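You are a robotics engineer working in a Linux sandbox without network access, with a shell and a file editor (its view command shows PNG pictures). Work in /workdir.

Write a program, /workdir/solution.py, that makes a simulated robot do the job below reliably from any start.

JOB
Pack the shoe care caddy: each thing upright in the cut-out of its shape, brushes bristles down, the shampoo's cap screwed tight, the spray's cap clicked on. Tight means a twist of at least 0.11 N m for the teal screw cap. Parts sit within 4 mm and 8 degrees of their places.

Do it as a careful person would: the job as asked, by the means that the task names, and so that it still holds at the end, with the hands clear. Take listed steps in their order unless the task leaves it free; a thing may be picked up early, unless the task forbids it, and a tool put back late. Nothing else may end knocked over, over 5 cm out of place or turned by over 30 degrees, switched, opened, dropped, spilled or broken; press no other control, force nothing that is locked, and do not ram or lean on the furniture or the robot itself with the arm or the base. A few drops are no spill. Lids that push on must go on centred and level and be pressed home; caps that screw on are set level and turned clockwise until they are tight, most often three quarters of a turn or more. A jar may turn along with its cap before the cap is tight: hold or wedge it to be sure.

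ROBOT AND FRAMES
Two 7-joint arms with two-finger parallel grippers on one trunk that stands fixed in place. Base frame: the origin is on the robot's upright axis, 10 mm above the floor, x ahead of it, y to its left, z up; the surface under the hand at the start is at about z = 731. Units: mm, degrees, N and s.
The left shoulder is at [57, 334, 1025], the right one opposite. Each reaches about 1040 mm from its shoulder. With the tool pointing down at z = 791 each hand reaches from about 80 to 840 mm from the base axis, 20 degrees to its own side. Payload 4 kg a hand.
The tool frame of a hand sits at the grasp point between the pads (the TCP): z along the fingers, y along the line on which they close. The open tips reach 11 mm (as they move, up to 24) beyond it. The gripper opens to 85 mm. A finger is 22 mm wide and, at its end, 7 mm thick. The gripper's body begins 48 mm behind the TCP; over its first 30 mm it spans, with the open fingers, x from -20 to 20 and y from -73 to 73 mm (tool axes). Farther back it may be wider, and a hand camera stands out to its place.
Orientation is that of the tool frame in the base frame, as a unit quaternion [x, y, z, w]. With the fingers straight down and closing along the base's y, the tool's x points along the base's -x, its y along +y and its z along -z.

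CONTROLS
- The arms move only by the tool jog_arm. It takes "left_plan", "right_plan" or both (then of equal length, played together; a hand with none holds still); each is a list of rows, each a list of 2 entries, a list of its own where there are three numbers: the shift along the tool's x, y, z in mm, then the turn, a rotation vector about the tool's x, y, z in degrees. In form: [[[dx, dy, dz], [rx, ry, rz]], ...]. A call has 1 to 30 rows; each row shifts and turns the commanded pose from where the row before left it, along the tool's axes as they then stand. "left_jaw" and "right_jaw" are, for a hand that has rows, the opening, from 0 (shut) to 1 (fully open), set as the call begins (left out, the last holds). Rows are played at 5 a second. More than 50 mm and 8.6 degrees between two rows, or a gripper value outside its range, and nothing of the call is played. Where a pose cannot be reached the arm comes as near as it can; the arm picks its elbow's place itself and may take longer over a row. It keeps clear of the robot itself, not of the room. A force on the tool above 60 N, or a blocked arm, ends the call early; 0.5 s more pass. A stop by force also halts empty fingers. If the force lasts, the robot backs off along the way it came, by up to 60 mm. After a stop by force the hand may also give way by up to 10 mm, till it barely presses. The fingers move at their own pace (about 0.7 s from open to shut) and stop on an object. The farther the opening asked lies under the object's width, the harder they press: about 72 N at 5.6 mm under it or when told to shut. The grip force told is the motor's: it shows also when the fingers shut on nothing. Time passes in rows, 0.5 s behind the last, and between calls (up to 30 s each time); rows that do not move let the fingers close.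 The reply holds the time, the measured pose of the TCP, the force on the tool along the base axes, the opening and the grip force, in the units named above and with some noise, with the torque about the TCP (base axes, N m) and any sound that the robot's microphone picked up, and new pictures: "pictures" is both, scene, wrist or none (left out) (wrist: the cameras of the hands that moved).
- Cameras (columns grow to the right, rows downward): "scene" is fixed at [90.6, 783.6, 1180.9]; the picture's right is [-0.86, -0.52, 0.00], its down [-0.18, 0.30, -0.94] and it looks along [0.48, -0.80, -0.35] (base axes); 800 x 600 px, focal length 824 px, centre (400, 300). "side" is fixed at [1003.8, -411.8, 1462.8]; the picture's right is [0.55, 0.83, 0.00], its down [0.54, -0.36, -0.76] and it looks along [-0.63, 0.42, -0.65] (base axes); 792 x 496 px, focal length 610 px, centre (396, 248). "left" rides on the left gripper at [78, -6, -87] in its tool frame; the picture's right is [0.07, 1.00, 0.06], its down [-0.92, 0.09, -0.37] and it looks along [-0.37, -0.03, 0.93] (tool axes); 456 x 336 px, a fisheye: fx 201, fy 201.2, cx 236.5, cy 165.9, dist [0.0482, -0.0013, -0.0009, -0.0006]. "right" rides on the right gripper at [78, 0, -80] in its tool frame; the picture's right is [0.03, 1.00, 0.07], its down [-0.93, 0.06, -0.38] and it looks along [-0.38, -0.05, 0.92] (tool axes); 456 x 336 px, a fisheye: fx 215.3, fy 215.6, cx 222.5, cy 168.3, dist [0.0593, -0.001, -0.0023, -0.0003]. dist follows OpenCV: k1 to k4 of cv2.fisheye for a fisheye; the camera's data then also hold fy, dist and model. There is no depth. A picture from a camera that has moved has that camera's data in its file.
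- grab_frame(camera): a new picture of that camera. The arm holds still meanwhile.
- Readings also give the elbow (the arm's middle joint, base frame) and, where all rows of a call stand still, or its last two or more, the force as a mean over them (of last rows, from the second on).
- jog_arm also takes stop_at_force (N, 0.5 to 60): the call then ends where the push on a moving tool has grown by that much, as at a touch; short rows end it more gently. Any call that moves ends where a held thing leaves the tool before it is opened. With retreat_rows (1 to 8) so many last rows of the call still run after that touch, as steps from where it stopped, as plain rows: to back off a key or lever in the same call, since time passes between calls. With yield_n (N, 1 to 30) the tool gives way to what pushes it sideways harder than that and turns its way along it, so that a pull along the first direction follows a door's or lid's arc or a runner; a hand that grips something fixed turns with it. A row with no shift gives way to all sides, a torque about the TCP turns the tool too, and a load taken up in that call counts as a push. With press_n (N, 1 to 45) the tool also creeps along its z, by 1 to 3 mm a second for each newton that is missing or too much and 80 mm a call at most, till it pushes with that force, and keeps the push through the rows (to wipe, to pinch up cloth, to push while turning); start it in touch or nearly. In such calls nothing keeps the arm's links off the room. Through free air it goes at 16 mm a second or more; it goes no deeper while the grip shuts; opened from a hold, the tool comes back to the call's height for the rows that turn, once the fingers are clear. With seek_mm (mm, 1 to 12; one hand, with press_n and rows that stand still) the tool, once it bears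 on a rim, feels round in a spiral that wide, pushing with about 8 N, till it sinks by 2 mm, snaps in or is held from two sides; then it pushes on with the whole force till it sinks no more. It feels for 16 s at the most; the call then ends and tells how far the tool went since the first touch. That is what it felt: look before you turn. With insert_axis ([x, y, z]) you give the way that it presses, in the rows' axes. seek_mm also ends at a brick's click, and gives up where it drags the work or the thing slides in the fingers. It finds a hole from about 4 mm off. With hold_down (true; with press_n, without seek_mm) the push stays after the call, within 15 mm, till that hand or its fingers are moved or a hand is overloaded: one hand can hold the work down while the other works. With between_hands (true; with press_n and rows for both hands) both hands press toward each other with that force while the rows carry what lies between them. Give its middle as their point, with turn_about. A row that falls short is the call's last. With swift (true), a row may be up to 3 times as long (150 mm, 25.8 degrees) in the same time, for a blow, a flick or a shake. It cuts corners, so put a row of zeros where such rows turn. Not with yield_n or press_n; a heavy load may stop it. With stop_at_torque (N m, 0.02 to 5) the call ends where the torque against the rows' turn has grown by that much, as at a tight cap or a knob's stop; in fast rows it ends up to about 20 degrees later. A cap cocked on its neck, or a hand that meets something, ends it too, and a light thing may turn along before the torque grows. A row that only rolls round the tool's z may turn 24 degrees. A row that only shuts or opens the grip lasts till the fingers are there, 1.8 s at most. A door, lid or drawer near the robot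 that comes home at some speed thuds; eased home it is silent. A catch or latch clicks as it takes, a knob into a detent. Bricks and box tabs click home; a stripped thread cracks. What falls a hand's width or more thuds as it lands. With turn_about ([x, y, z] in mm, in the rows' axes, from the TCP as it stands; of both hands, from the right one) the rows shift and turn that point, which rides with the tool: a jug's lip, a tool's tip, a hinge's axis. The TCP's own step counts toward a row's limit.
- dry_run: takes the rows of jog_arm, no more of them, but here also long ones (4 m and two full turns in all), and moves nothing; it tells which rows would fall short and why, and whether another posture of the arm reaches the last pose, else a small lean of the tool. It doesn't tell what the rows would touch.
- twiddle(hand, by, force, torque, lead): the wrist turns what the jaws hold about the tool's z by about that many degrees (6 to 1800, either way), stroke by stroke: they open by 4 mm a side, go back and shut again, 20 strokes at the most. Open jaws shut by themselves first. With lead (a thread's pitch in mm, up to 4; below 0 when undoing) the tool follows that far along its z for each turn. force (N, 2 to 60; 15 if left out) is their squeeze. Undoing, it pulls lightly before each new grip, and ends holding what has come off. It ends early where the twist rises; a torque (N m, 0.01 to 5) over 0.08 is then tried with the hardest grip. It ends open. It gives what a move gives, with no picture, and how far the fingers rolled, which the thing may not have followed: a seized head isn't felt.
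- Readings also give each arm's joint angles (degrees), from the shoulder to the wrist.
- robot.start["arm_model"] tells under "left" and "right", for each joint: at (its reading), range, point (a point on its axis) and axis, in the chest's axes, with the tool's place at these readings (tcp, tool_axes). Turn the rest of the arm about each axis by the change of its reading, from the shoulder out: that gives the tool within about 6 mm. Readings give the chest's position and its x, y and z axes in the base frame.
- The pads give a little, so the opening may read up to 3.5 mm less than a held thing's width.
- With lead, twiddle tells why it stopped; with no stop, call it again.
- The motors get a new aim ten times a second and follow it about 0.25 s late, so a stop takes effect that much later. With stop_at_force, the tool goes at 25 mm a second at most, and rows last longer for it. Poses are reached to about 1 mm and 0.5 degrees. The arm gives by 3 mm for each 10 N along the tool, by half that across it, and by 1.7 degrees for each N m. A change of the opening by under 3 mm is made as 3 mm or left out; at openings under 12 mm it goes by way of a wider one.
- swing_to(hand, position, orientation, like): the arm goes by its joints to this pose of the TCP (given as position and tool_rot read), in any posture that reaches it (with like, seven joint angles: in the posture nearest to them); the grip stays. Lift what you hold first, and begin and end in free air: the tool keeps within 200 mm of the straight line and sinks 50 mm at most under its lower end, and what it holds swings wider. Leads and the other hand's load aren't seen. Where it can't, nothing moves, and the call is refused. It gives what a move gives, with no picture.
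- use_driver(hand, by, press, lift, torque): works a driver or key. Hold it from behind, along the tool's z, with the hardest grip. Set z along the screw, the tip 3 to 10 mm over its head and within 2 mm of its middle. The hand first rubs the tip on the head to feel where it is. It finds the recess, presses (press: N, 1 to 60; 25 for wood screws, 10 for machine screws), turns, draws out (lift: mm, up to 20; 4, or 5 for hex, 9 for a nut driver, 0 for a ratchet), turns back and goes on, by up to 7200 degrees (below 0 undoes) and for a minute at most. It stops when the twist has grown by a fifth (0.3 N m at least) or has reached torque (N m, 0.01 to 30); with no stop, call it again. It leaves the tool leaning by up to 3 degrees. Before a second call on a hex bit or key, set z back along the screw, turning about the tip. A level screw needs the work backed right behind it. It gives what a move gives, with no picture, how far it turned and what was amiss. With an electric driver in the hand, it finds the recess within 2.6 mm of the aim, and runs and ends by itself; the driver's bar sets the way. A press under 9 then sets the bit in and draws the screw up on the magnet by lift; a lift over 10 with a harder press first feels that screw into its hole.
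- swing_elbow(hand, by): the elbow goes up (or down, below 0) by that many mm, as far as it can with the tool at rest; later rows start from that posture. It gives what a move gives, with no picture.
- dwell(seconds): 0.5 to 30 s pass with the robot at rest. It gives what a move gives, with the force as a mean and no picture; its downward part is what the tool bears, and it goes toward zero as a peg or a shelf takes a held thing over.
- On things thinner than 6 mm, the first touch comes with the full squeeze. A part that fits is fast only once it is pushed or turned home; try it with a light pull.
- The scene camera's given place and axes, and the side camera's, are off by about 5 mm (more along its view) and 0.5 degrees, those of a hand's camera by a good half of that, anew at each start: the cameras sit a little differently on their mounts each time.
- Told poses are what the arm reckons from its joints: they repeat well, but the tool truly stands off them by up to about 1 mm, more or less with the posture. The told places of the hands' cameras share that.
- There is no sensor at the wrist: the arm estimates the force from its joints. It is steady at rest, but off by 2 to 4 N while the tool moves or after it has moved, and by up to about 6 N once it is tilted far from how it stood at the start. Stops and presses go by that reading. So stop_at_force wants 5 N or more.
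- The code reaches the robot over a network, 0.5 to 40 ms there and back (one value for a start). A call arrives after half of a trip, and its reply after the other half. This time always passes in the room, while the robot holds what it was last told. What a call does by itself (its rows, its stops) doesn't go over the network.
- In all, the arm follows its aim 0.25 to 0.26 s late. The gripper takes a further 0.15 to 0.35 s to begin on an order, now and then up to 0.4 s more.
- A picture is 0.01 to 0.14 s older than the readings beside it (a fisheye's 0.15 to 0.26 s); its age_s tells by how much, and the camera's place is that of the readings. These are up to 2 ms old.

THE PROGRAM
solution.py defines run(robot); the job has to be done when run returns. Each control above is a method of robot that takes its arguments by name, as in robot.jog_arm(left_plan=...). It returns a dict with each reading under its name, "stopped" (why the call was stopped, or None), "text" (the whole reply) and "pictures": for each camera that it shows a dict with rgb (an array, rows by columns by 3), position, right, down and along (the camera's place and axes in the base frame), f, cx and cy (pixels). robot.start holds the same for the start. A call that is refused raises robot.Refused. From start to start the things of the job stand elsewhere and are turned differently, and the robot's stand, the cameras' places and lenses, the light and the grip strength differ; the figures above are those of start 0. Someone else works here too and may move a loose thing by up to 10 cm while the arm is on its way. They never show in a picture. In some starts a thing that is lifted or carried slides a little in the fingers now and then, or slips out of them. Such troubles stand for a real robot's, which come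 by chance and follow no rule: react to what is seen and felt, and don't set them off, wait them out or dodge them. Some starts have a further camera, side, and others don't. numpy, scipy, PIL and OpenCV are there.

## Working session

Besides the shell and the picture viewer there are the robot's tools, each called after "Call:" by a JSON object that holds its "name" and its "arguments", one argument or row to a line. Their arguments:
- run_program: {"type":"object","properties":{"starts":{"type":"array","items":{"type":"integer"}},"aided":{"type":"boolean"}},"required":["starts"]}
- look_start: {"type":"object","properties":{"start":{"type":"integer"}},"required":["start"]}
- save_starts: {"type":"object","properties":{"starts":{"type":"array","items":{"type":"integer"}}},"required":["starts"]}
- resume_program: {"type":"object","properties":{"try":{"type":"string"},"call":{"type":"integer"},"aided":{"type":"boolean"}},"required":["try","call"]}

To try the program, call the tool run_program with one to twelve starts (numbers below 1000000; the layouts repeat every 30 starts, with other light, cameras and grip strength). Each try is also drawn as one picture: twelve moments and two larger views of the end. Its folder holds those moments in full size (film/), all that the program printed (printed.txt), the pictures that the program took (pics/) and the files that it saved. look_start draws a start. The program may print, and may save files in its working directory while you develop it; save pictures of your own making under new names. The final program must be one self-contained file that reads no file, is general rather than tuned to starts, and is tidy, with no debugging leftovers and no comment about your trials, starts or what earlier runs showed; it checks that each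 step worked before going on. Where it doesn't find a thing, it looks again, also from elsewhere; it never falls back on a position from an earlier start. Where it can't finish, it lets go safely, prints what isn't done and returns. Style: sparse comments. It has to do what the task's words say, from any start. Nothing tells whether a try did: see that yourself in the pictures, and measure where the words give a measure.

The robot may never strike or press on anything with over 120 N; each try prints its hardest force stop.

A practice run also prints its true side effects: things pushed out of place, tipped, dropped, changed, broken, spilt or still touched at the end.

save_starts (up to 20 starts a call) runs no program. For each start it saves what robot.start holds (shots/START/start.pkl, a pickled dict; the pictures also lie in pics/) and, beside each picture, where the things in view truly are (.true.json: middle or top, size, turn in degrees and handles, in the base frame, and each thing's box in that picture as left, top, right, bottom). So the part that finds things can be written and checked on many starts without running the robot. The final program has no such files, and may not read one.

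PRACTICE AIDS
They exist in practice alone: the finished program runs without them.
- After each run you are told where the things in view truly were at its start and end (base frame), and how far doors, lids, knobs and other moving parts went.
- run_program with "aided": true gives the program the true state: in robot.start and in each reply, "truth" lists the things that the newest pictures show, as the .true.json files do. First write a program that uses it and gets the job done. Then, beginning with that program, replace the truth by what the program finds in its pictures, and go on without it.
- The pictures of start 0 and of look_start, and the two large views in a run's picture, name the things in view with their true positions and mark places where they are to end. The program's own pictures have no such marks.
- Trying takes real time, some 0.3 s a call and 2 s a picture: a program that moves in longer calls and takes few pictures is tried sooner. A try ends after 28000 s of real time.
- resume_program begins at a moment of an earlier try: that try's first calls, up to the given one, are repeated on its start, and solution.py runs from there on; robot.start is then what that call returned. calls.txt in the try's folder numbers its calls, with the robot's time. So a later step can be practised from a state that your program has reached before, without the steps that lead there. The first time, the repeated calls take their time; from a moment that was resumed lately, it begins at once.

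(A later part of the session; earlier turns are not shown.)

```bash
cd /workdir && sed -n 1,300p dev/m6_task.py
```

```text
# ---------------------------------------------------------------- looking

VIEW_SPOTS = unit([(x, y, 1) for x in (-0.5, 0, 0.5) for y in (-0.4, -0.2, 0)])
SEARCH_ORDER = ['lace packet', 'shampoo', 'whitener stick', 'sole brush', 'eraser', 'wax tin', 'oval brush',
                'screw cap', 'spray can', 'spray cap']


class Lookout:
    """Moves the cameras about, with the hands above the ceiling, and keeps the scene up to date."""

    def __init__(self, rig):
        self.rig, self.arms = rig, rig.arms
        self.ceiling = max(arm.pose.p[2] for arm in self.arms) - 100
        self.scene = None

    def rest_pose(self, arm):
        return Pose(np.array([430, np.sign(arm.shoulder[1]) * 520, self.ceiling + 130]), rz(180) @ DOWN)

    def park(self, arm):
        if norm(arm.aim.p[:2] - self.rest_pose(arm).p[:2]) > 20 or arm.aim.p[2] < self.ceiling + 60:
            arm.travel(self.rest_pose(arm), self.ceiling + 30)
        if arm.twisted:
            arm.untwist(self.rest_pose(arm))

    def send(self, arm, pose, jaw):
        """Brings an empty hand to a pose from above, with the other arm out of the way."""
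        self.park(self.rig.other(arm))
        if arm.twisted:
            self.park(arm)
        if arm.aim.p[2] < self.ceiling:
            arm.move(Pose(at_height(arm.aim.p, self.ceiling + 30), arm.aim.R))
        if arm.travel(pose, self.ceiling + 30, jaw)['stopped']:
            raise Setback('the hand met something on its way')

    def look_at(self, arm, target, distance, wish):
        """Takes a picture of the target from the free pose that best meets wish(eyes, turns)."""
        mount = arm.camera.mount
        R = np.repeat(TOOL_TURNS, len(VIEW_SPOTS), 0)
        spots = np.tile(VIEW_SPOTS, (len(TOOL_TURNS), 1))
        eyes = target - distance * np.einsum('nij,nj->ni', R, spots @ mount.R.T)
        p = eyes - R @ mount.p
        hand = placed(hand_outline(), p, R)
        lift = over(self.ceiling, hand[..., 2].min(1))
        p, eyes = p + lift[:, None] * UP, eyes + lift[:, None] * UP
        overhang = self.scene.off_board(hand).max(1) - over(self.scene.off_board(target), -20)
        cost = (arm.strain(p, R) + arm.crossing(p) + wish(eyes, R) + lift / 25 + over(overhang, 20) ** 2 / 1500
                + turn_between(R, arm.aim.R) / 150 + angle_between(spots, [0, -0.2, 1]) / 60)
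        self.send(arm, Pose(p[cost.argmin()], R[cost.argmin()]), OPEN)
        return arm.look()

    def look_around(self, target, bearings, slant, distance=200, name=None):
        arm = min(self.arms, key=lambda arm: norm(arm.shoulder - target) + 0.2 * norm(arm.aim.p - target))
        others, views = self.scene.around(name)[1:] if name else [], []
        for bearing in bearings:
            way = rz(bearing) @ turn(slant * LEFT) @ UP
            views.append(self.look_at(arm, target, distance, lambda eyes, _: (
                angle_between(eyes - target, way) / 8 + sum(3 * other.hides(target, eyes) for other in others))))
        return views

    def sweep(self, arm):
        """Pictures of the arm's half of the board."""
        side, views = np.sign(arm.shoulder[1] * self.scene.board.R[1, 0]), []
        for along_board, across_board in ((0.45, -0.75), (0.95, -0.7), (0.95, 0.7), (0.3, 0.75)):
            spot = self.scene.board(at_height(self.scene.board_half * (side * along_board, across_board), 0))
            views.append(self.look_at(arm, spot, 330, lambda eyes, _: angle_between(eyes - spot, UP) / 12))
        return views

    def find_caddy(self, views):
        arm, sightings = self.arms[1], []
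        for x, y, rise in ((520, -230, 0), (520, 60, 0), (520, -90, 70), (400, -350, 70), (400, 200, 70)):
            self.send(arm, Pose(np.array([x, y, self.ceiling + 120 + rise]), turn(-10 * LEFT) @ rz(180) @ DOWN), OPEN)
            views.append(arm.look())
            score, place, yaw, scale = sight_caddy(views[-1], self.ceiling - 190, 1.04 ** np.arange(-8, 9))
            eye, ray = views[-1].pose.p, place - views[-1].pose.p
            for other_eye, other_ray, other_yaw in sightings:
                shares, miss, *_ = np.linalg.lstsq(np.c_[ray, -other_ray], other_eye - eye, rcond=None)
                if score > 0.5 and miss.sum() < 20 ** 2 and abs(wrap(yaw - other_yaw, 180)) < 7:
                    caddy = Caddy(Pose(eye + shares[0] * ray, rz(yaw)), scale * shares[0])
                    if caddy.calibrate(views, (8, 6, 4, 3, 2)) > 0.6 and 0.8 < caddy.scale < 1.2:
                        return caddy
            sightings.append((eye, ray, yaw))
        raise Setback('the caddy was not found')

    def survey(self):
        """Finds the caddy, calibrates the cameras on it, and finds all that stands around it."""
        views = []
        for arm in self.arms:
            arm.camera = Camera(arm.camera.mount)
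        caddy = self.find_caddy(views)
        self.scene, self.ceiling = Scene(caddy, views), caddy.foot + 155 * caddy.scale
        for arm in self.arms[::-1]:
            ahead = rz(heading(caddy.pose.p - arm.shoulder))
            for yaw, lean in ((0, (0, -15)), (90, (-25, -15)), (270, (25, -15)), (180, (0, 0))):
                wanted = turn(ahead @ at_height(lean, 0)) @ rz(np.sign(arm.shoulder[1]) * yaw) @ DOWN
                views.append(self.look_at(arm, caddy.pose.p, 250, lambda _, R: turn_between(R, wanted) / 15))
            views += self.sweep(arm)
        caddy.calibrate(views, (8, 6, 4, 3, 2))
        if caddy.find_cutouts(views) < 0.6 or caddy.calibrate(views, (3, 2, 2, 1.5)) < 0.9:
            raise Setback('the pictures of the caddy disagree')
        caddy.balance(views)
        self.scene = Scene(caddy, views)
        for name in SEARCH_ORDER:
            if thing := self.scene.search(name, views):
                self.scene.things[name] = thing
        for name in SEARCH_ORDER:
            if name not in self.scene.things or self.scene.belief(self.scene.things[name]) < 0.55:
                with suppress(Setback):
                    views += self.locate(name)[1]
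        for thing in self.scene.things.values():
            if self.scene.off_board(thing.centre) > 0:
                views += self.look_around(thing.centre, (0, 120, 240), 18)
        self.scene.find_clutter(views)

    def recover_caddy(self, view):
        """Looks for the caddy all over a picture."""
        caddy = self.scene.caddy
        score, place, yaw, _ = sight_caddy(view, caddy.pose.p[2], [caddy.scale])
        yaw = heading(caddy.pose.R[:, 0]) + wrap(yaw - heading(caddy.pose.R[:, 0]), 180)
        return score > 0.25 and self.scene.follow_caddy([view], Pose(place, rz(yaw)))

    def check_caddy(self):
        for bearing in (180, 90, 270):
            view, = self.look_around(self.scene.caddy.pose.p, [bearing], 12, 300)
            if self.scene.follow_caddy([view]) or self.recover_caddy(view):
                return view
        raise Setback('the caddy was not found')

    def examine(self, lead):
        """The thing as close pictures around a lead show it."""
        scene = self.scene
        views = self.look_around(lead.centre, (60, 180, 300), 30, name=lead.name)
        if scene.off_caddy(lead.centre) < 0 and not scene.follow_caddy(views):
            self.check_caddy()
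        thing = scene.settle(lead, views)
        if scene.belief(thing) < 0.6:
            found = [thing, scene.search(lead.name, views)]
            thing = max(filter(None, found), key=lambda other: scene.belief(other) + 0.04 * (other is thing))
        if thing.pose.tilt > 45 and scene.belief(thing) > 0.3 and norm(thing.centre - lead.centre) < 40:
            views += self.look_around(thing.centre, heading(thing.pose.R[:, 2]) + np.arange(4) * 90, 42, name=lead.name)
            thing = scene.settle(thing, views)
        return scene.right_way(thing, views), views

    def locate(self, name):
        """Where the thing is now, and the pictures that show it; looks all over if it has gone."""
        scene, doubtful = self.scene, {}
        lead = scene.things.get(name)
        for _ in range(4):
            if lead is None:
                views = [*self.sweep(self.arms[0]), self.check_caddy(), *self.sweep(self.arms[1])]
                if (lead := scene.search(name, views, doubtful)) is None:
                    continue
            thing, views = self.examine(lead)
            if norm(thing.centre - lead.centre) > 40 and scene.belief(thing) > 0.3:
                lead = thing
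                continue
            doubtful[thing], lead = views, None
            if scene.belief(thing) > 0.45:
                break
        thing = max(doubtful, key=scene.belief, default=None)
        if thing is None or scene.belief(thing) < 0.33:
            raise Setback(f'the {name} was not found')
        scene.things[name] = thing
        return thing, doubtful[thing]

    def track(self, arm, thing, views):
        """Sharpens the thing's pose with a picture from where the hand is."""
        view, others = arm.look(), self.scene.around(thing.name)
        seen = thing.at(thing.pose).fit([view], (4, 3, 2), others, (50, 50, 0.5, 0.5, 0.5, 50))
        if norm(seen.corners - thing.corners).mean() > 4 or seen.rate([view], others) < 0.3:
            raise Setback(f'the {thing.name} is no longer where it was')
        tipping = 0.01 if self.scene.rest(thing)[1] < 1 else 3
        views.append(view)
        thing.fit(views, (2, 1.5), others, (50, 50, 1, tipping, tipping, 50))


# ---------------------------------------------------------------- packing

PATIENCE = 6000.0


class Hold:
    """A thing in the hand: its pose in the tool frame, and the edges by which the hand's camera follows it."""

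    def __init__(self, thing, width, pose, view, others):
        self.thing, self.width, self.pose = thing, width, pose
        self.origin, self.first_pose, self.first_down = thing.pose, pose, -view.tool.R[2]
        shown = thing.at(view.tool @ pose)
        self.marks = [self.shown_edges(shown, view, others), self.known_edges(shown, view)]

    @staticmethod
    def shown_edges(thing, view, others):
        eye = view.pose.p
        screen = Pose(thing.centre, turn(swing(UP, eye - thing.centre)))
        grid = Plan(screen, (150, 150), thing.shape.radius / 60).points.reshape(-1, 3)
        share = thing.shape.first_hit(thing.pose.inverse(eye), thing.pose.inverse(grid), margin=0.6)
        points = eye + (grid - eye)[share < 9] * share[share < 9, None]
        points = points[view.sees(points, others) & (norm(sample(view.grain, view.project(points))) > 0.5)]
        points = points[::len(points) // 400 + 1]
        return view.tool.inverse(points), sample(view.grain, view.project(points))

    @staticmethod
    def known_edges(thing, view):
        points, across, *_ = thing.shape.contour(thing.pose.inverse(view.pose.p))
        x, y = unit(view.project(thing.pose(points + across)) - view.project(thing.pose(points))).T
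        return view.tool.inverse(thing.pose(points)), np.c_[x * x - y * y, 2 * x * y]

    def follow(self, view, doubt=0.06):
        """Finds how the thing has slid and turned between the pads, most likely downward; true if it has."""
        pads = UP * (tip_reach(self.width) - 8)
        downs = unit(np.linspace(self.first_down, -view.tool.R[2], 7) * [1, 0, 1])
        slips = np.array([[*down * way, angle] for down, way, angle in product(downs, range(28), range(-12, 13, 3))])
        for step in (1, 1, 0.5, 0.25, 0):
            shifts, angles = slips[:, :3], slips[:, 3:]
            aside = norm(shifts[:, None] - over(shifts @ downs.T, 0)[..., None] * downs).min(1)
            score = -0.025 * aside - 0.012 * norm(angles) - 0.003 * norm(shifts) - doubt * ramp(norm(slips), 0, 4)
            for points, grain in self.marks:
                pixels = view.project(view.tool(placed(points - pads, pads + shifts, turn(angles * LEFT))))
                seen = sample(view.open_view, pixels)
                total = np.maximum(seen @ dot(grain, grain), 0.4 * (grain ** 2).sum() + 1)
                score += dot(dot(sample(view.grain, pixels), grain), seen) / total / 2
            best = slips[score.argmax()]
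            slips = best + step * np.array(list(product((-1, 0, 1), [0], (-1, 0, 1), (-1.5, 0, 1.5))))
        pose, corners = self.first_pose.turned(best[3] * LEFT, pads) + best[:3], self.thing.shape.corners
        slid = norm(pose(corners) - self.pose(corners)).mean() > 1.3
        if slid:
            self.pose = pose
        self.thing.pose = view.tool @ self.pose
        return slid


class Job:
    def __init__(self, robot):
        self.rig = Rig(robot)
        self.arms, self.lookout = self.rig.arms, Lookout(self.rig)
        self.done, self.fastened, self.troubles = set(), set(), {}

    @property
    def scene(self):
        return self.lookout.scene

    def reach_for(self, thing, move, views):
        """Brings the open fingers down around the thing, looking at it on the way."""
        arm, grasp, thing.pose = move.arm, move.grasp, move.start
        lowest = (thing.pose @ grasp.pose)(gripping_hand(grasp.width))[:, 2].min()
        clear = UP * (thing.corners[:, 2].max() - lowest + 6)
        self.lookout.send(arm, thing.pose @ grasp.pose + clear + 40 * UP, grasp.width + JAW_ROOM)
        self.lookout.track(arm, thing, views)
        arm.move(thing.pose @ grasp.pose + clear, rest=1)
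        self.lookout.track(arm, thing, views)
        if arm.move(thing.pose @ grasp.pose, step=5, rest=1, stop_at_force=7)['stopped']:
            if arm.pose.p[2] - (thing.pose @ grasp.pose).p[2] > 3:
                raise Setback(f'the fingers met something on their way to the {thing.name}')
            arm.move(arm.aim + 2 * UP)
        else:
            self.lookout.track(arm, thing, views)
            arm.move(thing.pose @ grasp.pose, stop_at_force=7)

    def grip(self, arm, thing, width):
        arm.set_jaw(width - thing.kind.squeeze)
        if not arm.grips(width):
            raise Setback(f'the fingers did not close on the {thing.name}')

    def take_hold(self, arm, thing, grasp):
        self.grip(arm, thing, grasp.width)
        # The pads centre and square the thing; along them it stays where it was.
        miss = arm.pose.inverse @ thing.pose @ grasp.pose
        pose = Pose(miss.p * [1, 0, 1], turn(turn_of(miss.R) * LEFT)) @ grasp.pose.inverse
        arm.hold, thing.held = Hold(thing, grasp.width, pose, arm.look(), self.scene.around(thing.name)), True

    def pick(self, thing, move, views):
        self.reach_for(thing, move, views)
        self.take_hold(move.arm, thing, move.grasp)
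        self.fastened.discard(thing.name)
        self.scene.capped.discard(thing.name)

    def still_held(self, arm):
        hold = arm.hold
        hold.thing.pose = arm.pose @ hold.pose
        if not arm.grips(hold.width):
            arm.hold, hold.thing.held = None, False
            hold.thing.pose += UP * (self.scene.ground(hold.thing.centre) - hold.thing.corners[:, 2].min())
            raise Setback(f'the {hold.thing.name} slipped out of the fingers')

    def carry(self, arm, end):
        """Brings the held thing to just above a pose, no higher than what is on the way asks for."""
        hold, relief = arm.hold, Relief(self.scene, [arm.hold.thing.name])
        goal = end @ hold.pose.inverse + UP * (relief.depths(hold.thing.at(end).points)[0] + 12)
        bulk = np.concatenate([gripping_hand(hold.width), hold.thing.at(hold.pose).points])
        way = line(arm.aim, goal, arm.spin_to(goal), step=15)
        margin = 0 if len(way) < 3 else -1
        height = max(pose.p[2] + relief.depths(arm.within_reach(pose)(bulk))[margin] for pose in [arm.aim, *way]) + 12
        stopped = arm.travel(goal, height)['stopped']
        self.still_held(arm)
        if stopped:
            raise Setback(f'the {hold.thing.name} met something on its way')

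    def lower(self, arm, end):
        """Lowers the held thing from where it was carried to, till it bears on something."""
```

```bash
cd /workdir && sed -n 300,600p dev/m6_task.py; cat dev/tail_log.py
```

```text
        """Lowers the held thing from where it was carried to, till it bears on something."""
        goal = end @ arm.hold.pose.inverse
        mouth = Relief(self.scene, [arm.hold.thing.name]).depths(arm.hold.thing.at(end).points)[0]
        for gap in (7, 3):
            arm.move(goal + UP * (mouth + gap), stop_at_force=6)
        arm.move(goal + -8 * UP, step=1.5, stop_at_force=6)
        self.still_held(arm)

    def insert(self, arm, end, spread):
        """Lowers the held thing into its seat, trying all round where it meets the rim."""
        thing = arm.hold.thing
        rise = CAP_TRAVEL.get(thing.name, 3) + 3
        for hop in at_height([(0, 0), *ellipse(spread, spread, 5)[[0, 2, 4, 1, 3]]], 0):
            self.lower(arm, end + rz(lean_and_yaw(arm.aim.R)[1]) @ hop)
            if thing.name == 'spray cap' and thing.pose.p[2] - end.p[2] < 15 and not self.rig.heard('snap'):
                arm.press(10, rest=2)
                self.still_held(arm)
            if thing.pose.p[2] - end.p[2] <= rise:
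                return True
            arm.move(arm.aim + 8 * UP)
        return False

    def planner_for(self, arm):
        return Planner(self.scene, [arm], arm.hold.thing.name, [Grasp(arm.hold.pose.inverse, arm.hold.width, 0)])

    def hover(self, arm, doubt):
        """Carries the held thing over its seat, till a picture shows it there; gives the seat."""
        thing = arm.hold.thing
        for _ in range(5):
            if (end := self.planner_for(arm).add_goal().best_end()) is None:
                break
            self.carry(arm, end)
            view = arm.look()
            arm.hold.follow(view, doubt)
            if self.scene.follow_caddy([view]):
                end = min(variants(thing.name, self.scene.goal(thing.name)), key=lambda pose: turn_between(pose.R, end.R))
                if norm((thing.at(end).corners - thing.corners)[:, :2]).max() < 4:
                    return end
            else:
                arm.move(arm.aim + UP * (self.lookout.ceiling - thing.corners[:, 2].min()), rest=1)
                self.still_held(arm)
                if not self.lookout.recover_caddy(arm.look()):
                    break
        raise Setback(f'the {thing.name} could not be brought over its place')

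    def deliver(self, arm):
        """Puts the held thing into its cut-out or onto its neck."""
        name = arm.hold.thing.name
        for spread, doubt in ((1.0, 0.06), (-1.6, 0.3), (2.3, 0.0)):
            if self.insert(arm, self.hover(arm, doubt), spread):
                self.scene.capped |= {name} & HOSTS.keys()
                return
        raise Setback(f'the {name} did not go into its place')

    def set_down(self, arm, end):
        for _ in range(3):
            self.carry(arm, end)
            if not arm.hold.follow(arm.look()):
                break
        self.lower(arm, end)

    def release(self, arm):
        if arm.hold:
            arm.hold.thing.held = False
        arm.hold = None
        if arm.aim.p[2] < self.lookout.ceiling + 20:
            arm.set_jaw(arm.opening + JAW_ROOM * (arm.read('grasp_force') > 2 and arm.opening > 4))
            arm.move(Pose(at_height(arm.aim.p, self.lookout.ceiling + 30), arm.aim.R), step=25)

    def shift(self, thing, move, views):
        self.pick(thing, move, views)
        if norm(move.end.p - self.scene.goal(thing.name).p) < 1:
            self.deliver(move.arm)
        else:
            self.set_down(move.arm, move.end)
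        self.release(move.arm)

    def move_aside(self, name):
        thing, views = self.lookout.locate(name)
        move = Planner(self.scene, self.arms, name).add_stands(thing.pose).choose(thing.pose)
        if np.isinf(move.cost):
            raise Setback(f'the {name} cannot be moved')
        self.done.discard(name)
        self.shift(thing, move, views)

    def bring_on(self, thing, views):
        """Takes the thing to its place, or to a stop on the way there."""
        move = Planner(self.scene, self.arms, thing.name).add_goal().choose(thing.pose)
        if np.isfinite(move.cost):
            self.shift(thing, move, views)
        return np.isfinite(move.cost)

    def withdraw(self, arm):
        arm.hold = None
        arm.set_jaw(arm.opening + JAW_ROOM)
        arm.move(arm.aim + -90 * arm.aim.R[:, 2], step=20)
        self.lookout.park(arm)

    def pass_over(self, thing, views):
        """Rights a thing that one hand cannot, by passing it to the other."""
        planner = Planner(self.scene, self.arms, thing.name).add_stands(thing.pose, thing.pose.tilt - 40)
        if not (moves := planner.handover(thing.pose)):
            return False
        give, take = moves
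        self.pick(thing, give, views)
        for _ in range(2):
            give.arm.travel(give.end @ give.arm.hold.pose.inverse, give.end.p[2])
            self.still_held(give.arm)
            give.arm.hold.follow(give.arm.look())
        thing.pose = thing.pose @ give.end.inverse @ take.start
        goal = thing.pose @ take.grasp.pose
        try:
            take.arm.travel(goal + -70 * goal.R[:, 2], 0, take.grasp.width + JAW_ROOM)
            take.arm.move(goal, step=5, rest=1, stop_at_force=7)
            if norm(take.arm.pose.p - goal.p) > 4:
                raise Setback(f'the other hand did not get to the {thing.name}')
            self.take_hold(take.arm, thing, take.grasp)
            take.arm.hold.origin = take.end
        finally:
            self.withdraw(give.arm if take.arm.hold else take.arm)
        self.set_down(take.arm, take.end)
        self.release(take.arm)
        return True

    def make_room(self, thing, _):
        """Moves the neighbour that is most in the way to a free place; a packed one only if that surely helps."""
        scene, costs = self.scene, {}
        places = np.array([thing.centre, scene.goal(thing.name).p])
        for name in sorted(scene.things.keys() - {thing.name, *scene.capped, *map(HOSTS.get, scene.capped)}):
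            other = scene.things[name]
            if (gap := norm((other.corners[:, None] - places)[..., :2]).min() - other.shape.height / 2) < 70:
                cost = Planner(scene, self.arms, thing.name, without=name).add_goal().choose(thing.pose).cost
                if np.isfinite(cost) or gap < 25 and name not in self.done:
                    costs[name] = gap / 20 + min(cost, 100) + 30 * (name in self.done)
        if name := min(costs, key=costs.get, default=None):
            for moved in [name, thing.name] if name in self.done else [name]:
                self.move_aside(moved)
        return bool(costs)

    def draw_free(self, thing, views):
        """Draws a low thing out of a corner with the shut finger tips."""
        if self.scene.off_caddy(thing.centre) < 0 or np.ptp(thing.corners[:, 2]) > 48:
            return False
        if not (move := Planner(self.scene, self.arms, thing.name).drag(thing)):
            return False
        arm, start = move.arm, move.start @ move.grasp.pose
        self.lookout.send(arm, start + 20 * UP, 0)
        self.lookout.track(arm, thing, views)
        if not arm.move(start + -6 * UP, step=1.5, stop_at_force=6)['stopped']:
            raise Setback(f'the fingers did not meet the {thing.name}')
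        arm.press(7, line(arm.aim, arm.aim + (move.end.p - move.start.p), step=4), stop_at_force=20)
        self.release(arm)
        return True

    def holds_twist(self, arm, axis, width, angle):
        """Winds the wrist up a little more, and reads how much torque goes away as the fingers open."""
        arm.move(arm.aim.turned(-angle * UP, axis), rest=2)
        loaded = arm.read('torque')[2]
        arm.set_jaw(width + JAW_ROOM)
        return loaded - arm.read('torque')[2] > 0.16

    def screw_tight(self, cap, views):
        """Turns the cap clockwise, stroke by stroke, till it holds a twist well above what is asked."""
        upright = [grasp for grasp in grasps_of(cap.name, cap.scale) if grasp.cost < 1]
        move, angle = Planner(self.scene, self.arms, cap.name, upright).stroke(Pose(cap.pose.p, np.eye(3)), range(2, 13))
        if np.isinf(move.cost):
            raise Setback('there is no room to turn the screw cap')
        arm, width, stops = move.arm, move.grasp.width, 0
        self.reach_for(cap, move, views)
        start, axis = cap.pose @ move.grasp.pose, cap.centre
        travel = over(cap.pose.p[2], self.scene.goal(cap.name).p[2])

        def thread(turned):
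            return start.turned(-turned * UP, axis) + -UP * min(PITCH * turned / 360, travel)

        for _ in range(int(1100 / angle) + 6):
            self.grip(arm, cap, width)
            if arm.play([thread(step) + -0.6 * UP for step in range(3, angle + 1, 3)], stop_at_torque=0.3)['stopped']:
                stops += 1
                if self.holds_twist(arm, axis, width, min(0.5 + 0.7 * stops, 5)):
                    return
            else:
                stops = 0
                arm.set_jaw(width + JAW_ROOM)
            turned = 90 - wrap(lean_and_yaw(arm.aim.R)[1] - lean_and_yaw(start.R)[1] + 90)
            sunk = start.p[2] - thread(turned).p[2]
            start, travel = start + -sunk * UP, travel - sunk
            arm.play([start.turned(-step * UP, axis) for step in np.linspace(turned, 0, int(abs(turned) / 8) + 2)])
        raise Setback('the screw cap did not get tight')

    def press_home(self, cap):
        """Presses on the middle of the cap with the shut finger tips till it clicks."""
        tips = []
        for lean in (0, 15, -15, 30, -30):
            R = turn(lean * LEFT) @ DOWN
            tips.append(Grasp(Pose(UP * cap.shape.height - R @ [-11 * np.sign(R[2, 0]), 0, tip_reach(0)], R), 0.0, 0))
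        move, _ = Planner(self.scene, self.arms, cap.name, tips).stroke(Pose(cap.pose.p, np.eye(3)), [0])
        if np.isinf(move.cost):
            raise Setback('the spray cap is out of reach')
        arm, goal = move.arm, move.start @ move.grasp.pose
        self.lookout.send(arm, goal + 15 * UP, 0)
        self.lookout.track(arm, cap, [])
        arm.move(goal + -6 * UP, step=1.5, stop_at_force=6)
        if arm.pose.p[2] < goal.p[2] - 3.5:
            raise Setback('the fingers did not meet the spray cap')
        for force in (14, 22, 30, 38, 44):
            if not self.rig.heard('snap'):
                # The arm gives sideways under the load, so each push first steers back to the middle.
                arm.press(force, [Pose(at_height(goal.p, arm.aim.p[2]), goal.R)], rest=5)
        arm.move(goal + 40 * UP, step=15)
        if not self.rig.heard('snap'):
            raise Setback('the spray cap did not click')

    def advance(self, name):
        """Looks at a thing and takes the next step with it."""
        thing, views = self.lookout.locate(name)
        if name in HOSTS and name not in self.fastened and self.scene.in_place(thing, CAP_TRAVEL[name]):
            if name == 'screw cap':
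                self.screw_tight(thing, views)
            elif not self.rig.heard('snap'):
                self.press_home(thing)
            self.fastened.add(name)
        elif self.scene.in_place(thing):
            self.done.add(name)
        elif name in self.scene.capped and norm(thing.pose.p - self.scene.goal(name).p) > 20:
            self.scene.capped.remove(name)
            self.done.remove(HOSTS[name])
        elif not any(step(thing, views) for step in (self.bring_on, self.pass_over, self.make_room, self.draw_free)):
            raise Setback(f'there is no way to take the {name} to its place')

    def let_go(self):
        """Sets down what a hand still holds and lifts the hands clear."""
        for arm in self.arms:
            with suppress(Setback, self.rig.robot.Refused):
                if arm.hold:
                    self.set_down(arm, self.planner_for(arm).add_stands(arm.hold.origin).best_end() or arm.hold.origin)
            self.release(arm)

    def attempt(self, subject, step, *arguments):
        try:
            step(*arguments)
        except (Setback, self.rig.robot.Refused) as trouble:
            self.troubles[subject] = str(trouble)
            self.let_go()
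            return False
        return True

    def review(self):
        """Takes off the done list whatever is no longer seen in its place; a cap vouches for what it sits on."""
        self.lookout.check_caddy()
        views = self.lookout.look_around(self.scene.caddy.pose.p, (45, 135, 225, 315), 28, 270)
        for name in self.done - {HOSTS[cap] for cap in self.scene.capped}:
            thing = self.scene.settle(self.scene.things[name], views, (3, 2))
            if thing.score < 0.35 or not self.scene.in_place(thing):
                self.done.discard(name)

    def due(self, name):
        ready = name not in HOSTS or HOSTS[name] in self.done
        return ready and name not in self.done and self.rig.state['time_s'] < PATIENCE

    def pack(self):
        if not any(self.attempt('caddy', self.lookout.survey) for _ in range(3)):
            return
        for _ in range(4):
            for name, _ in product(KINDS, range(7)):
                if self.due(name):
                    self.attempt(name, self.advance, name)
            if self.attempt('caddy', self.review) and len(self.done) == len(KINDS):
                return

    def finish(self):
        self.let_go()
        for arm in self.arms:
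            self.lookout.park(arm)
        for name in KINDS:
            if name not in self.done:
                print(f'Not done: {name} ({self.troubles.get(name) or self.troubles.get("caddy", "not in its place")}).')
        if len(self.done) == len(KINDS):
            print('The caddy is packed and both caps are on.')


def run(robot):
    job = Job(robot)
    try:
        job.pack()
    finally:
        job.finish()


# ---- dev logger
import pickle as _pk, traceback as _tb, time as _time, sys as _sys, functools as _ft
np.set_printoptions(suppress=True, precision=2, linewidth=220)
_TN={'shampoo':'shoe shampoo bottle','spray can':'rain guard spray can','whitener stick':'whitener stick','lace packet':'red lace packet','sole brush':'long sole brush','oval brush':'oval soft brush','eraser':'yellow suede eraser','wax tin':'leather wax tin','screw cap':'teal screw cap','spray cap':'white spray cap'}
_REC, _TRUTH, _G, _LOG, _EV = [], {}, {'n': 0, 't': 0}, [], []
_print = print
def _log(*a):
    _LOG.append('%4d %6.1f ' % (_G['n'], _G['t']) + ' '.join(str(x) for x in a))
def print(*a):
    _log('#', *a); _EV.append(' '.join(str(x) for x in a)[:110])
_call = Rig.call
def _rcall(self, control, **a):
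    try:
        r = _call(self, control, **a)
    except self.robot.Refused as e:
        _log('! REFUSED', control, e); _EV.append('refused ' + control); raise
    _G['n'] += 1; _G['t'] = r.get('time_s', _G['t'])
    _TRUTH.update({t['name']: t for t in r.get('truth') or []})
    if control == 'grab_frame':
        arm = self.arms[a['camera'] == 'right']; pic = dict(r['pictures'][a['camera']]); pic.pop('rgb')
        sc = _G['job'].scene
        _REC.append(dict(n=_G['n'], side=arm.side, pic=pic, tool=(arm.pose.p, arm.pose.R), opening=arm.opening, truth=dict(_TRUTH),
                         things={k: (t.pose.p, t.pose.R) for k, t in sc.things.items()} if sc else {}, cad=(sc.caddy.pose.p, sc.caddy.pose.R) if sc else None,
                         hold=arm.hold and (arm.hold.thing.name, arm.hold.pose.p, arm.hold.pose.R)))
        _log('.   look', arm.side)
    else:
        side = a.get('hand') or ('left' if 'left_plan' in a else 'right' if 'right_plan' in a else _G.get('side', 'left')); _G['side'] = side
        arm = self.arms[side == 'right']
        extra = [l[:150] for l in r['text'].split('\n') if not l.startswith(('left_', 'right_', 'chest', 'time_s', 'left joints', 'right joints'))]
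        lean, yaw = lean_and_yaw(arm.pose.R); _G.setdefault('T', []).append(arm.read('torque')[2])
        opts = {k: round(v, 2) for k, v in a.items() if isinstance(v, (int, float))}
        _log('!  ' if extra else '.  ', control[:5], side[0], len(a.get(side + '_plan', ())), opts, arm.pose.p, 'yaw %.1f' % yaw, lean[:2].round(), 'F', arm.read('contact_force'), 'T', arm.read('torque'),
             'w', arm.opening, arm.read('grasp_force'), *extra, '| q', arm.read('joint angles').round())
        _EV.extend(l[:60] for l in extra if 'heard' in l or 'reach' in l or 'left the' in l or 'block' in l)
    return r
Rig.call = _rcall
def _err(th):
    t = _TRUTH.get(_TN[th.name]); s = '%s at %s tilt %.0f sc %.2f' % (th.name, th.centre.round(1), th.pose.tilt, th.score)
    if t: s += ' | err %s tilt %.0f yaw %.1f' % ((th.centre - t['centre']).round(1), t['tilt'], wrap(heading(th.pose.R[:, 0]) - t['yaw'], th.kind.symmetry) if th.kind.symmetry and t['tilt'] < 45 else 0)
    return s
def _wrap(cls, name, after=None, before=None):
    f = getattr(cls, name)
    @_ft.wraps(f)
    def g(self, *a, **k):
        try:
            if before: _log('>', name, before(self, *a, **k))
        except Exception as e: _log('logger', name, e)
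        r = f(self, *a, **k)
        try:
            if after: _log('<', name, after(r, self, *a, **k))
        except Exception as e: _log('logger', name, e)
        return r
    setattr(cls, name, g)
def _d(a, b):
    m = a.inverse @ b
    return '%s %s' % ((b.p - a.p).round(2), (a.R @ turn_of(m.R)).round(1))
def _gap(arm, e):
    gap = arm.hold.thing.pose.p[2] - e.p[2]
    if gap > CAP_TRAVEL.get(arm.hold.thing.name, 0) + 3 or gap < -3: _EV.append('%s gap %.0f' % (arm.hold.thing.name[-6:], gap))
    return '%s gap %.1f off %s' % (arm.hold.thing.name, gap, (arm.hold.thing.pose.p - e.p)[:2])
def _miss(sc, th):
    if th.name in HOSTS and HOSTS[th.name] not in sc.things or sc.off_caddy(th.centre) > 0: return ''
    return 'goal miss %s' % (sc.goal(th.name).inverse @ th.pose).p.round(1)
_wrap(Lookout, 'examine', lambda r, s, lead: _err(r[0]) + ' belief %.2f ' % s.scene.belief(r[0]) + _miss(s.scene, r[0]))
_wrap(Lookout, 'track', lambda r, s, arm, th, v: _err(th))
_wrap(Lookout, 'sweep', before=lambda s, arm: arm.side)
_wrap(Lookout, 'recover_caddy', lambda r, *a: (_EV.append('recover caddy %s' % r), r))
_wrap(Lookout, 'survey', lambda r, s: 'scale %.3f ' % s.scene.scale + ' '.join('%s %.2f' % (k[-5:], s.scene.belief(t)) for k, t in s.scene.things.items()))
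_wrap(Caddy, 'refit', lambda r, s, v, *a: '%.2f n %d %s yaw %.2f' % (r, len(v), s.pose.p, heading(s.pose.R[:, 0])))
_wrap(Hold, 'follow', lambda r, s, v, *a: (r and _EV.append('slid %s %.0f' % (s.thing.name[-6:], norm(s.pose.p - s.first_pose.p))), '%s %s ' % (r, _d(s.first_pose, s.pose)) + _err(s.thing).split('|')[-1])[1])
_wrap(Job, 'lower', lambda r, s, arm, e: _gap(arm, e))
_wrap(Job, 'insert', lambda r, s, arm, e, sp: '%s gap %.1f' % (r, arm.hold.thing.pose.p[2] - e.p[2]))
_wrap(Job, 'holds_twist', lambda r, s, arm, *a: (_EV.append('twist %.2f' % (_G['T'][-2] - _G['T'][-1])), r))
_wrap(Job, 'press_home', before=lambda s, c: _EV.append('press home'))
_wrap(Job, 'advance', before=lambda s, n: '=== ' + n)
for _n in ('make_room', 'pass_over', 'draw_free'):
    _wrap(Job, _n, lambda r, s, t, v, n=_n: (r and _EV.append(n + ' ' + t.name), r), lambda s, t, v: t.name)
_wrap(Job, 'review', lambda r, s: sorted(set(KINDS) - s.done))
_wrap(Job, 'reach_for', before=lambda s, th, m, v: '%s cost %.1f w %.1f grasp %s lean %.0f/%.0f end %s' % (m.arm.side, m.cost, m.grasp.width, m.grasp.pose.p.round(), angle_between((m.start @ m.grasp.pose).R[:, 2], -UP), angle_between((m.end @ m.grasp.pose).R[:, 2], -UP), m.end.p.round()))
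def _sinit(self, text):
    Exception.__init__(self, text); _log('! SETBACK', text); _EV.append('%d SETBACK %s' % (_G['n'], text))
    _G['setbacks'] = _G.get('setbacks', 0) + 1 + 2 * ('not found' in text)
    if _G['setbacks'] > _LIMIT: raise RuntimeError('too many setbacks')
Setback.__init__ = _sinit
_LIMIT = 5
def _main(job):
    job.pack()
def run(robot):
    _TRUTH.update({t['name']: t for t in robot.start.get('truth') or []})
    t0 = _time.time(); job = _G['job'] = Job(robot)
    try:
        _main(job)
        job.finish()
    except Exception:
        _log(_tb.format_exc()); _EV.append(_tb.format_exc()[-90:])
    sc = job.scene
    _pk.dump(dict(rec=_REC, cams={a.side: (a.camera.fix.p, a.camera.fix.R, a.camera.grey) for a in job.arms},
                  scene=sc and dict(scale=sc.scale, cutouts=sc.caddy.cutouts, board=(sc.board.p, sc.board.R, sc.board_half), clutter=sc.clutter)), open('rec.pkl', 'wb'))
    open('log.txt', 'w').write('\n'.join(_LOG) + '\n')
    _print('calls %d t %.0f real %.0f cpu %.0f |' % (_G['n'], _G['t'], _time.time() - t0, _time.process_time()), ' | '.join(e + ('*%d' % len(list(g))).replace('*1', '') for e, g in __import__('itertools').groupby(_EV))[:900])
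```

```bash
cd /workdir && cat dev/m3_vision.py
```

```text
# ---------------------------------------------------------------- pictures

def told_pose(picture):
    axes = np.array([picture['right'], picture['down'], picture['along']]).T
    return Pose(np.array(picture['position'], float), Rotation.from_matrix(axes).as_matrix())


class Camera:
    """A hand camera, with its true seat on the bracket (fix) and the colour that it gives grey foam."""

    def __init__(self, mount):
        self.mount = mount
        self.fix = Pose(np.zeros(3), np.eye(3))
        self.grey = np.full(3, 0.5, np.float32)


class View:
    def __init__(self, camera, picture, tool, opening):
        self.camera, self.picture, self.tool, self.opening = camera, picture, tool, opening
        self.told = told_pose(picture)
        self.offset = np.zeros(3)

    @property
    def pose(self):
        return self.told @ self.camera.fix + self.offset

    @cached_property
    def rgb(self):
        return self.picture['rgb'].astype(np.float32) / 255

    @cached_property
    def light(self):
        return cv2.GaussianBlur(self.rgb ** 2.2, (0, 0), 0.5)

    @cached_property
    def tone(self):
        """Red against green, yellow against blue and brightness, freed of the camera's colour cast; and glare."""
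        smooth = cv2.GaussianBlur(self.rgb, (0, 0), 0.7)
        r, g, b = cv2.split(smooth / self.camera.grey)
        total, glare = r + g + b, ramp(smooth.max(2), 0.88, 0.98)
        return cv2.merge([(r - g) / (total + 0.3), ((r + g) / 2 - b) / (total + 0.3), total / 3, glare])

    @cached_property
    def grain(self):
        """The direction of edges, whichever side is brighter, as pairs of length up to 1."""
        image = cv2.GaussianBlur(np.sqrt(self.rgb), (0, 0), 1.0)
        x, y = cv2.Sobel(image, -1, 1, 0), cv2.Sobel(image, -1, 0, 1)
        pairs = np.dstack([dot(x, x) - dot(y, y), 2 * dot(x, y)])
        return pairs / (norm(pairs)[..., None] + 0.01)

    @cached_property
    def open_view(self):
        """1 where the picture shows the room, 0 on the fingers and outside the lens."""
        mask = np.zeros(self.rgb.shape[:2], np.float32)
        cv2.fillConvexPoly(mask, self.project(self.pose(at_height(circle(1.7), 1))).astype(np.int32), 1)
        for box in finger_boxes(self.opening):
            corners = self.project(self.tool(box_points(*box, 15)))
            cv2.fillConvexPoly(mask, cv2.convexHull(corners.round().astype(np.int32)), 0)
        return cv2.erode(mask, np.ones((7, 7)), borderValue=0)

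    def project(self, points):
        lens, local = self.picture, self.pose.inverse(points)
        radius = np.hypot(local[..., 0], local[..., 1]) + 1e-9
        angle = np.arctan2(radius, local[..., 2])
        gain = angle * np.polyval([*lens['dist'][::-1], 1], np.minimum(angle, 1.3) ** 2) / radius
        return local[..., :2] * gain[..., None] * [lens['f'], lens['fy']] + [lens['cx'], lens['cy']]

    def sees(self, points, others=()):
        seen = sample(self.open_view, self.project(points)) > 0.5
        for other in others:
            seen &= ~other.hides(self.pose.p, points)
        return seen

    def profiles(self, points, across, reach):
        """Pixels on short lines across edges, their offsets in px, and the mm that a pixel spans."""
        pixels = self.project(points)
        step = self.project(points + across) - pixels
        offsets = np.arange(-reach - 2, reach + 2.1, 0.5)
        return pixels[:, None] + unit(step)[:, None] * offsets[:, None], offsets, 1 / norm(step)


def sample(image, pixels):
    flat = pixels.reshape(-1, 2).astype(np.float32)
    padded = np.concatenate([flat, np.zeros((256 - len(flat) % 256, 2), np.float32)])
    values = cv2.remap(image, padded.reshape(-1, 256, 2), None, cv2.INTER_LINEAR)
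    return values.reshape(-1, *image.shape[2:])[:len(flat)].reshape(pixels.shape[:-1] + image.shape[2:])


def ramp(value, zero, one):
    return np.clip((value - zero) / (one - zero), 0, 1)


def likeness(tone, colour):
    hue, tolerance, begins, sure, ends, least, most = np.moveaxis(COLOUR_TABLE[colour], -1, 0)
    chroma, doubt = (tone[..., 0] + 1j * tone[..., 1]) * np.exp(-1j * np.radians(hue)), 0.035 * tone[..., 3]
    width = 0.004 + np.maximum(np.abs(chroma.real), 0.02) * np.tan(np.radians(tolerance))
    return (ramp(chroma.real + doubt, begins, sure) * ramp(chroma.real - doubt, ends * 1.3, ends)
            * ramp(np.abs(chroma.imag) - doubt, 2 * width, width)
            * ramp(tone[..., 2], least - 0.1, least) * ramp(tone[..., 2], most * 1.6, most))


def slope(profiles):
    return 2 * ndimage.gaussian_filter1d(profiles, 1.2, axis=1, order=1, mode='nearest')


def best_peak(strength, merit, offsets):
    """For each profile, the offset and the merit of the best among the peaks of strength."""
    left, middle, right = strength[:, 3:-5], strength[:, 4:-4], strength[:, 5:-3]
    merit = np.where((middle > left) & (middle >= right), merit[:, 4:-4], 0)
    best = np.arange(len(merit)), merit.argmax(1)
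    shift = (right - left)[best] / np.maximum(2 * middle - left - right, 1e-9)[best] / 4
    return offsets[4:-4][best[1]] + np.clip(shift, -0.25, 0.25), np.maximum(merit[best], 0)


def rigid_rows(points, across, about):
    """How far points move along `across` for a shift in mm and a turn in degrees."""
    return np.c_[across, np.radians(np.cross(points - about, across))]


def robust_step(rows, misses, weights, spreads, prior, prior_miss):
    """Least squares step that discounts misses far beyond their spread."""
    step = np.zeros(rows.shape[1])
    for loosen in (3, 2, 1, 1):
        trust = weights / spreads ** 2 / (1 + ((rows @ step - misses) / spreads / loosen) ** 2) ** 1.5
        step = np.linalg.solve(rows.T * trust @ rows + prior.T @ prior, rows.T * trust @ misses + prior.T @ prior_miss)
    return step


class Plan:
    """A level grid on which pictures are laid flat, to look for outlines in them."""

    def __init__(self, frame, cells, size):
        axes = [(np.arange(count) - count // 2) * size for count in cells]
        self.size, self.grid = size, np.stack(np.meshgrid(*axes, indexing='ij'), -1)
        self.points = frame(at_height(self.grid, 0))

    def edges(self, view, image, contrast):
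        """The direction in which the image rises, as complex numbers of length up to 1."""
        flat = sample(image, view.project(self.points))
        rise = [ndimage.gaussian_filter(flat, 1.0, order=order) for order in ((1, 0), (0, 1))]
        rise = (rise[0] + 1j * rise[1]) * view.sees(self.points)
        return rise / np.hypot(np.abs(rise), contrast)

    def mean_edges(self, views, contrast):
        total = sum(self.edges(view, np.log(view.rgb.mean(2) + 0.03), contrast) for view in views)
        return total / np.maximum(sum(view.sees(self.points) for view in views), 1)

    def match(self, edges, outlines, yaws, scales=(1.0,)):
        """Score, place, yaw and scale at which the edges best point to the right of the outlines."""
        spectrum, found = fft.fft2(edges.astype(np.complex64)), []
        points, normals = map(np.concatenate, zip(*[rim_points(outline, self.size / 2) for outline in outlines]))
        for yaw, scale in product(yaws, scales):
            R, kernel = rz(yaw)[:2, :2], np.zeros(edges.shape, np.complex64)
            np.add.at(kernel, tuple(np.round(R @ points.T * scale / self.size).astype(int)), normals @ R.T @ [1, 1j])
            score = fft.ifft2(spectrum * fft.fft2(kernel).conj()).real / len(points)
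            found.append((score.max(), self.grid.reshape(-1, 2)[score.argmax()], yaw, scale))
        return max(found, key=lambda entry: entry[0])


# ---------------------------------------------------------------- caddy

def redness(view):
    return (view.rgb[..., 0] - view.rgb[..., 2]) / (view.rgb.sum(2) + 0.15)


def sight_caddy(view, height, scales):
    """The foam in its wooden rim as one picture shows it, taken to lie at that height."""
    frame = Pose(at_height(view.tool.p, height), np.eye(3))
    plan = Plan(frame, (256, 256), 4.0)
    outlines = [grown(CADDY_FOAM, -2), grown(CADDY_RIM, 4)[::-1]]
    score, place, yaw, scale = plan.match(plan.edges(view, redness(view), 0.015), outlines, range(0, 180, 3), scales)
    return score, frame(at_height(place, 0)), yaw, scale


class Caddy:
    """The pose is that of the middle of the foam's top; cut-outs are nominal (x, y, play, yaw) in it."""

    def __init__(self, pose, scale):
        self.pose, self.scale, self.cutouts = pose, scale, {}

    @property
    def foot(self):
        return self.pose.p[2] - FOAM_TOP * self.scale

    def seat(self, name):
        x, y, _, yaw = self.cutouts[name]
        return self.pose @ Pose(np.array([x, y, CUT_FLOOR - FOAM_TOP]) * self.scale, rz(yaw))

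    def hides(self, eye, points):
        """Whether the way from the eye to these points passes down through the caddy's top."""
        eye, points = self.pose.inverse(eye), self.pose.inverse(points)
        through = eye + (points - eye) * (eye[2] / np.maximum(eye[2] - points[:, 2:], 1e-9))
        return (points[:, 2] < 0) & (np.abs(through[:, :2]) < CADDY_RIM[0] * self.scale).all(1)

    def find_cutouts(self, views):
        plan = Plan(Pose(self.pose.p, self.pose.R * self.scale), (256, 168), 1.0)
        edges, scores = plan.mean_edges(views, 0.02), []
        for name in sorted(KINDS.keys() - HOSTS.keys()):
            kind = KINDS[name]
            score, place, yaw, _ = plan.match(edges, [grown(kind.outline, CUT_PLAY)], range(0, kind.symmetry or 1, 15))
            self.cutouts[name] = np.array([*place, CUT_PLAY, yaw])
            scores.append(score)
        return min(scores)

    def balance(self, views):
        """Takes each camera's idea of grey from the foam."""
        points = self.pose(at_height(rim_points(grown(CADDY_FOAM, -7), 5.0)[0], 0) * self.scale)
        for camera in {view.camera for view in views}:
            pixels = [sample(view.rgb, view.project(points[view.sees(points)])) for view in views if view.camera is camera]
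            camera.grey = np.median(np.concatenate(pixels), axis=0)

    def trace(self, view, name, reach, others):
        """Where the picture shows the edge of a cut-out, or (name None) of the foam."""
        if name is None:
            points, normals = rim_points(CADDY_FOAM, 5.0)
            frame, tint = self.pose, np.array([0.5, -0.5, -1.0], np.float32)
        else:
            points, normals = rim_points(grown(KINDS[name].outline, self.cutouts[name][2]), 3.0)
            frame, tint = self.seat(name), np.full(3, 1 / 3, np.float32)
        points = at_height(frame(at_height(points, 0) * self.scale), self.pose.p[2])
        normals = at_height(normals, 0) @ frame.R.T
        if name is None:
            points[dot(normals, points - view.pose.p) < 0, 2] += (RIM_TOP - FOAM_TOP) * self.scale
        across = unit(np.cross(np.cross(normals, UP), points - view.pose.p))
        pixels, offsets, span = view.profiles(points, across, reach)
        light = sample(view.light, pixels)
        strength = slope(light @ tint)
        offset, merit = best_peak(strength, strength / (light.mean((1, 2))[:, None] + 0.003), offsets)
        weights = np.clip(merit / 0.25 - 0.15, 0, 1) * view.sees(points, others)
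        return points, across, offset * span, weights, span

    def refit(self, views, reaches, others, filled):
        """Fits the pose alone; gives the share of the edges that bear it out."""
        for reach in reaches:
            found = [self.trace(view, name, reach, others) for view in views for name in [None, *self.cutouts]
                     if name not in filled]
            points, across, misses, weights, span = map(np.concatenate, zip(*found))
            rows = rigid_rows(points, across, self.pose.p)[:, [0, 1, 2, 5]]
            step = robust_step(rows, misses, weights, span * max(0.3, reach / 5), np.eye(4), np.zeros(4))
            self.pose = Pose(self.pose.p + step[:3], rz(step[3]) @ self.pose.R)
        return weights[np.abs(misses) < 0.5 * span + 0.2].sum() / max(weights.sum(), 40)

    def calibrate(self, views, reaches):
        """Fits the caddy, its cut-outs and the seats of the cameras to the pictures together."""
        cameras = list(dict.fromkeys(view.camera for view in views))
        sizes = {'caddy': 5, **dict.fromkeys(self.cutouts, 3), **dict.fromkeys(cameras, 6), **dict.fromkeys(views, 3)}
        ends = np.cumsum(list(sizes.values()))
        part = {key: slice(end - size, end) for (key, size), end in zip(sizes.items(), ends)}
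        for reach in reaches:
            found = []
            for view, name in product(views, [None, *self.cutouts]):
                points, across, misses, weights, span = self.trace(view, name, reach, ())
                rows = np.zeros((len(points), ends[-1]))
                rows[:, :4] = rigid_rows(points, across, self.pose.p)[:, [0, 1, 2, 5]]
                rows[:, 4] = dot(across, points - self.pose.p) / 100
                if name:
                    rows[:, part[name]] = np.c_[across @ self.pose.R[:, :2], norm(across[:, :2])] * self.scale
                rows[:, part[view.camera]] = -rigid_rows(view.pose.inverse(points), across @ view.pose.R, 0)
                rows[:, part[view]] = -across
                found.append((rows, misses, weights, span * max(0.3, reach / 5)))
            stiffness, strayed = np.full(ends[-1], 0.05), np.zeros(ends[-1])
            for camera in cameras:
                stiffness[part[camera]] = [1, 1, 0.5, 10, 10, 10]
                strayed[part[camera]] = [*camera.fix.p, *turn_of(camera.fix.R)]
            for view in views:
                stiffness[part[view]], strayed[part[view]] = 10, view.offset
            rows, misses, weights, spreads = map(np.concatenate, zip(*found))
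            step = robust_step(rows, misses, weights, spreads, np.diag(stiffness), -stiffness * strayed)
            self.pose = Pose(self.pose.p + step[:3], rz(step[3]) @ self.pose.R)
            self.scale *= 1 + step[4] / 100
            for name, cutout in self.cutouts.items():
                cutout[:3] += step[part[name]]
            for camera in cameras:
                camera.fix = camera.fix @ Pose(step[part[camera]][:3], turn(step[part[camera]][3:]))
            for view in views:
                view.offset = view.offset + step[part[view]]
        return weights[np.abs(misses) < 2 * spreads].sum() / max(weights.sum(), 100)
```

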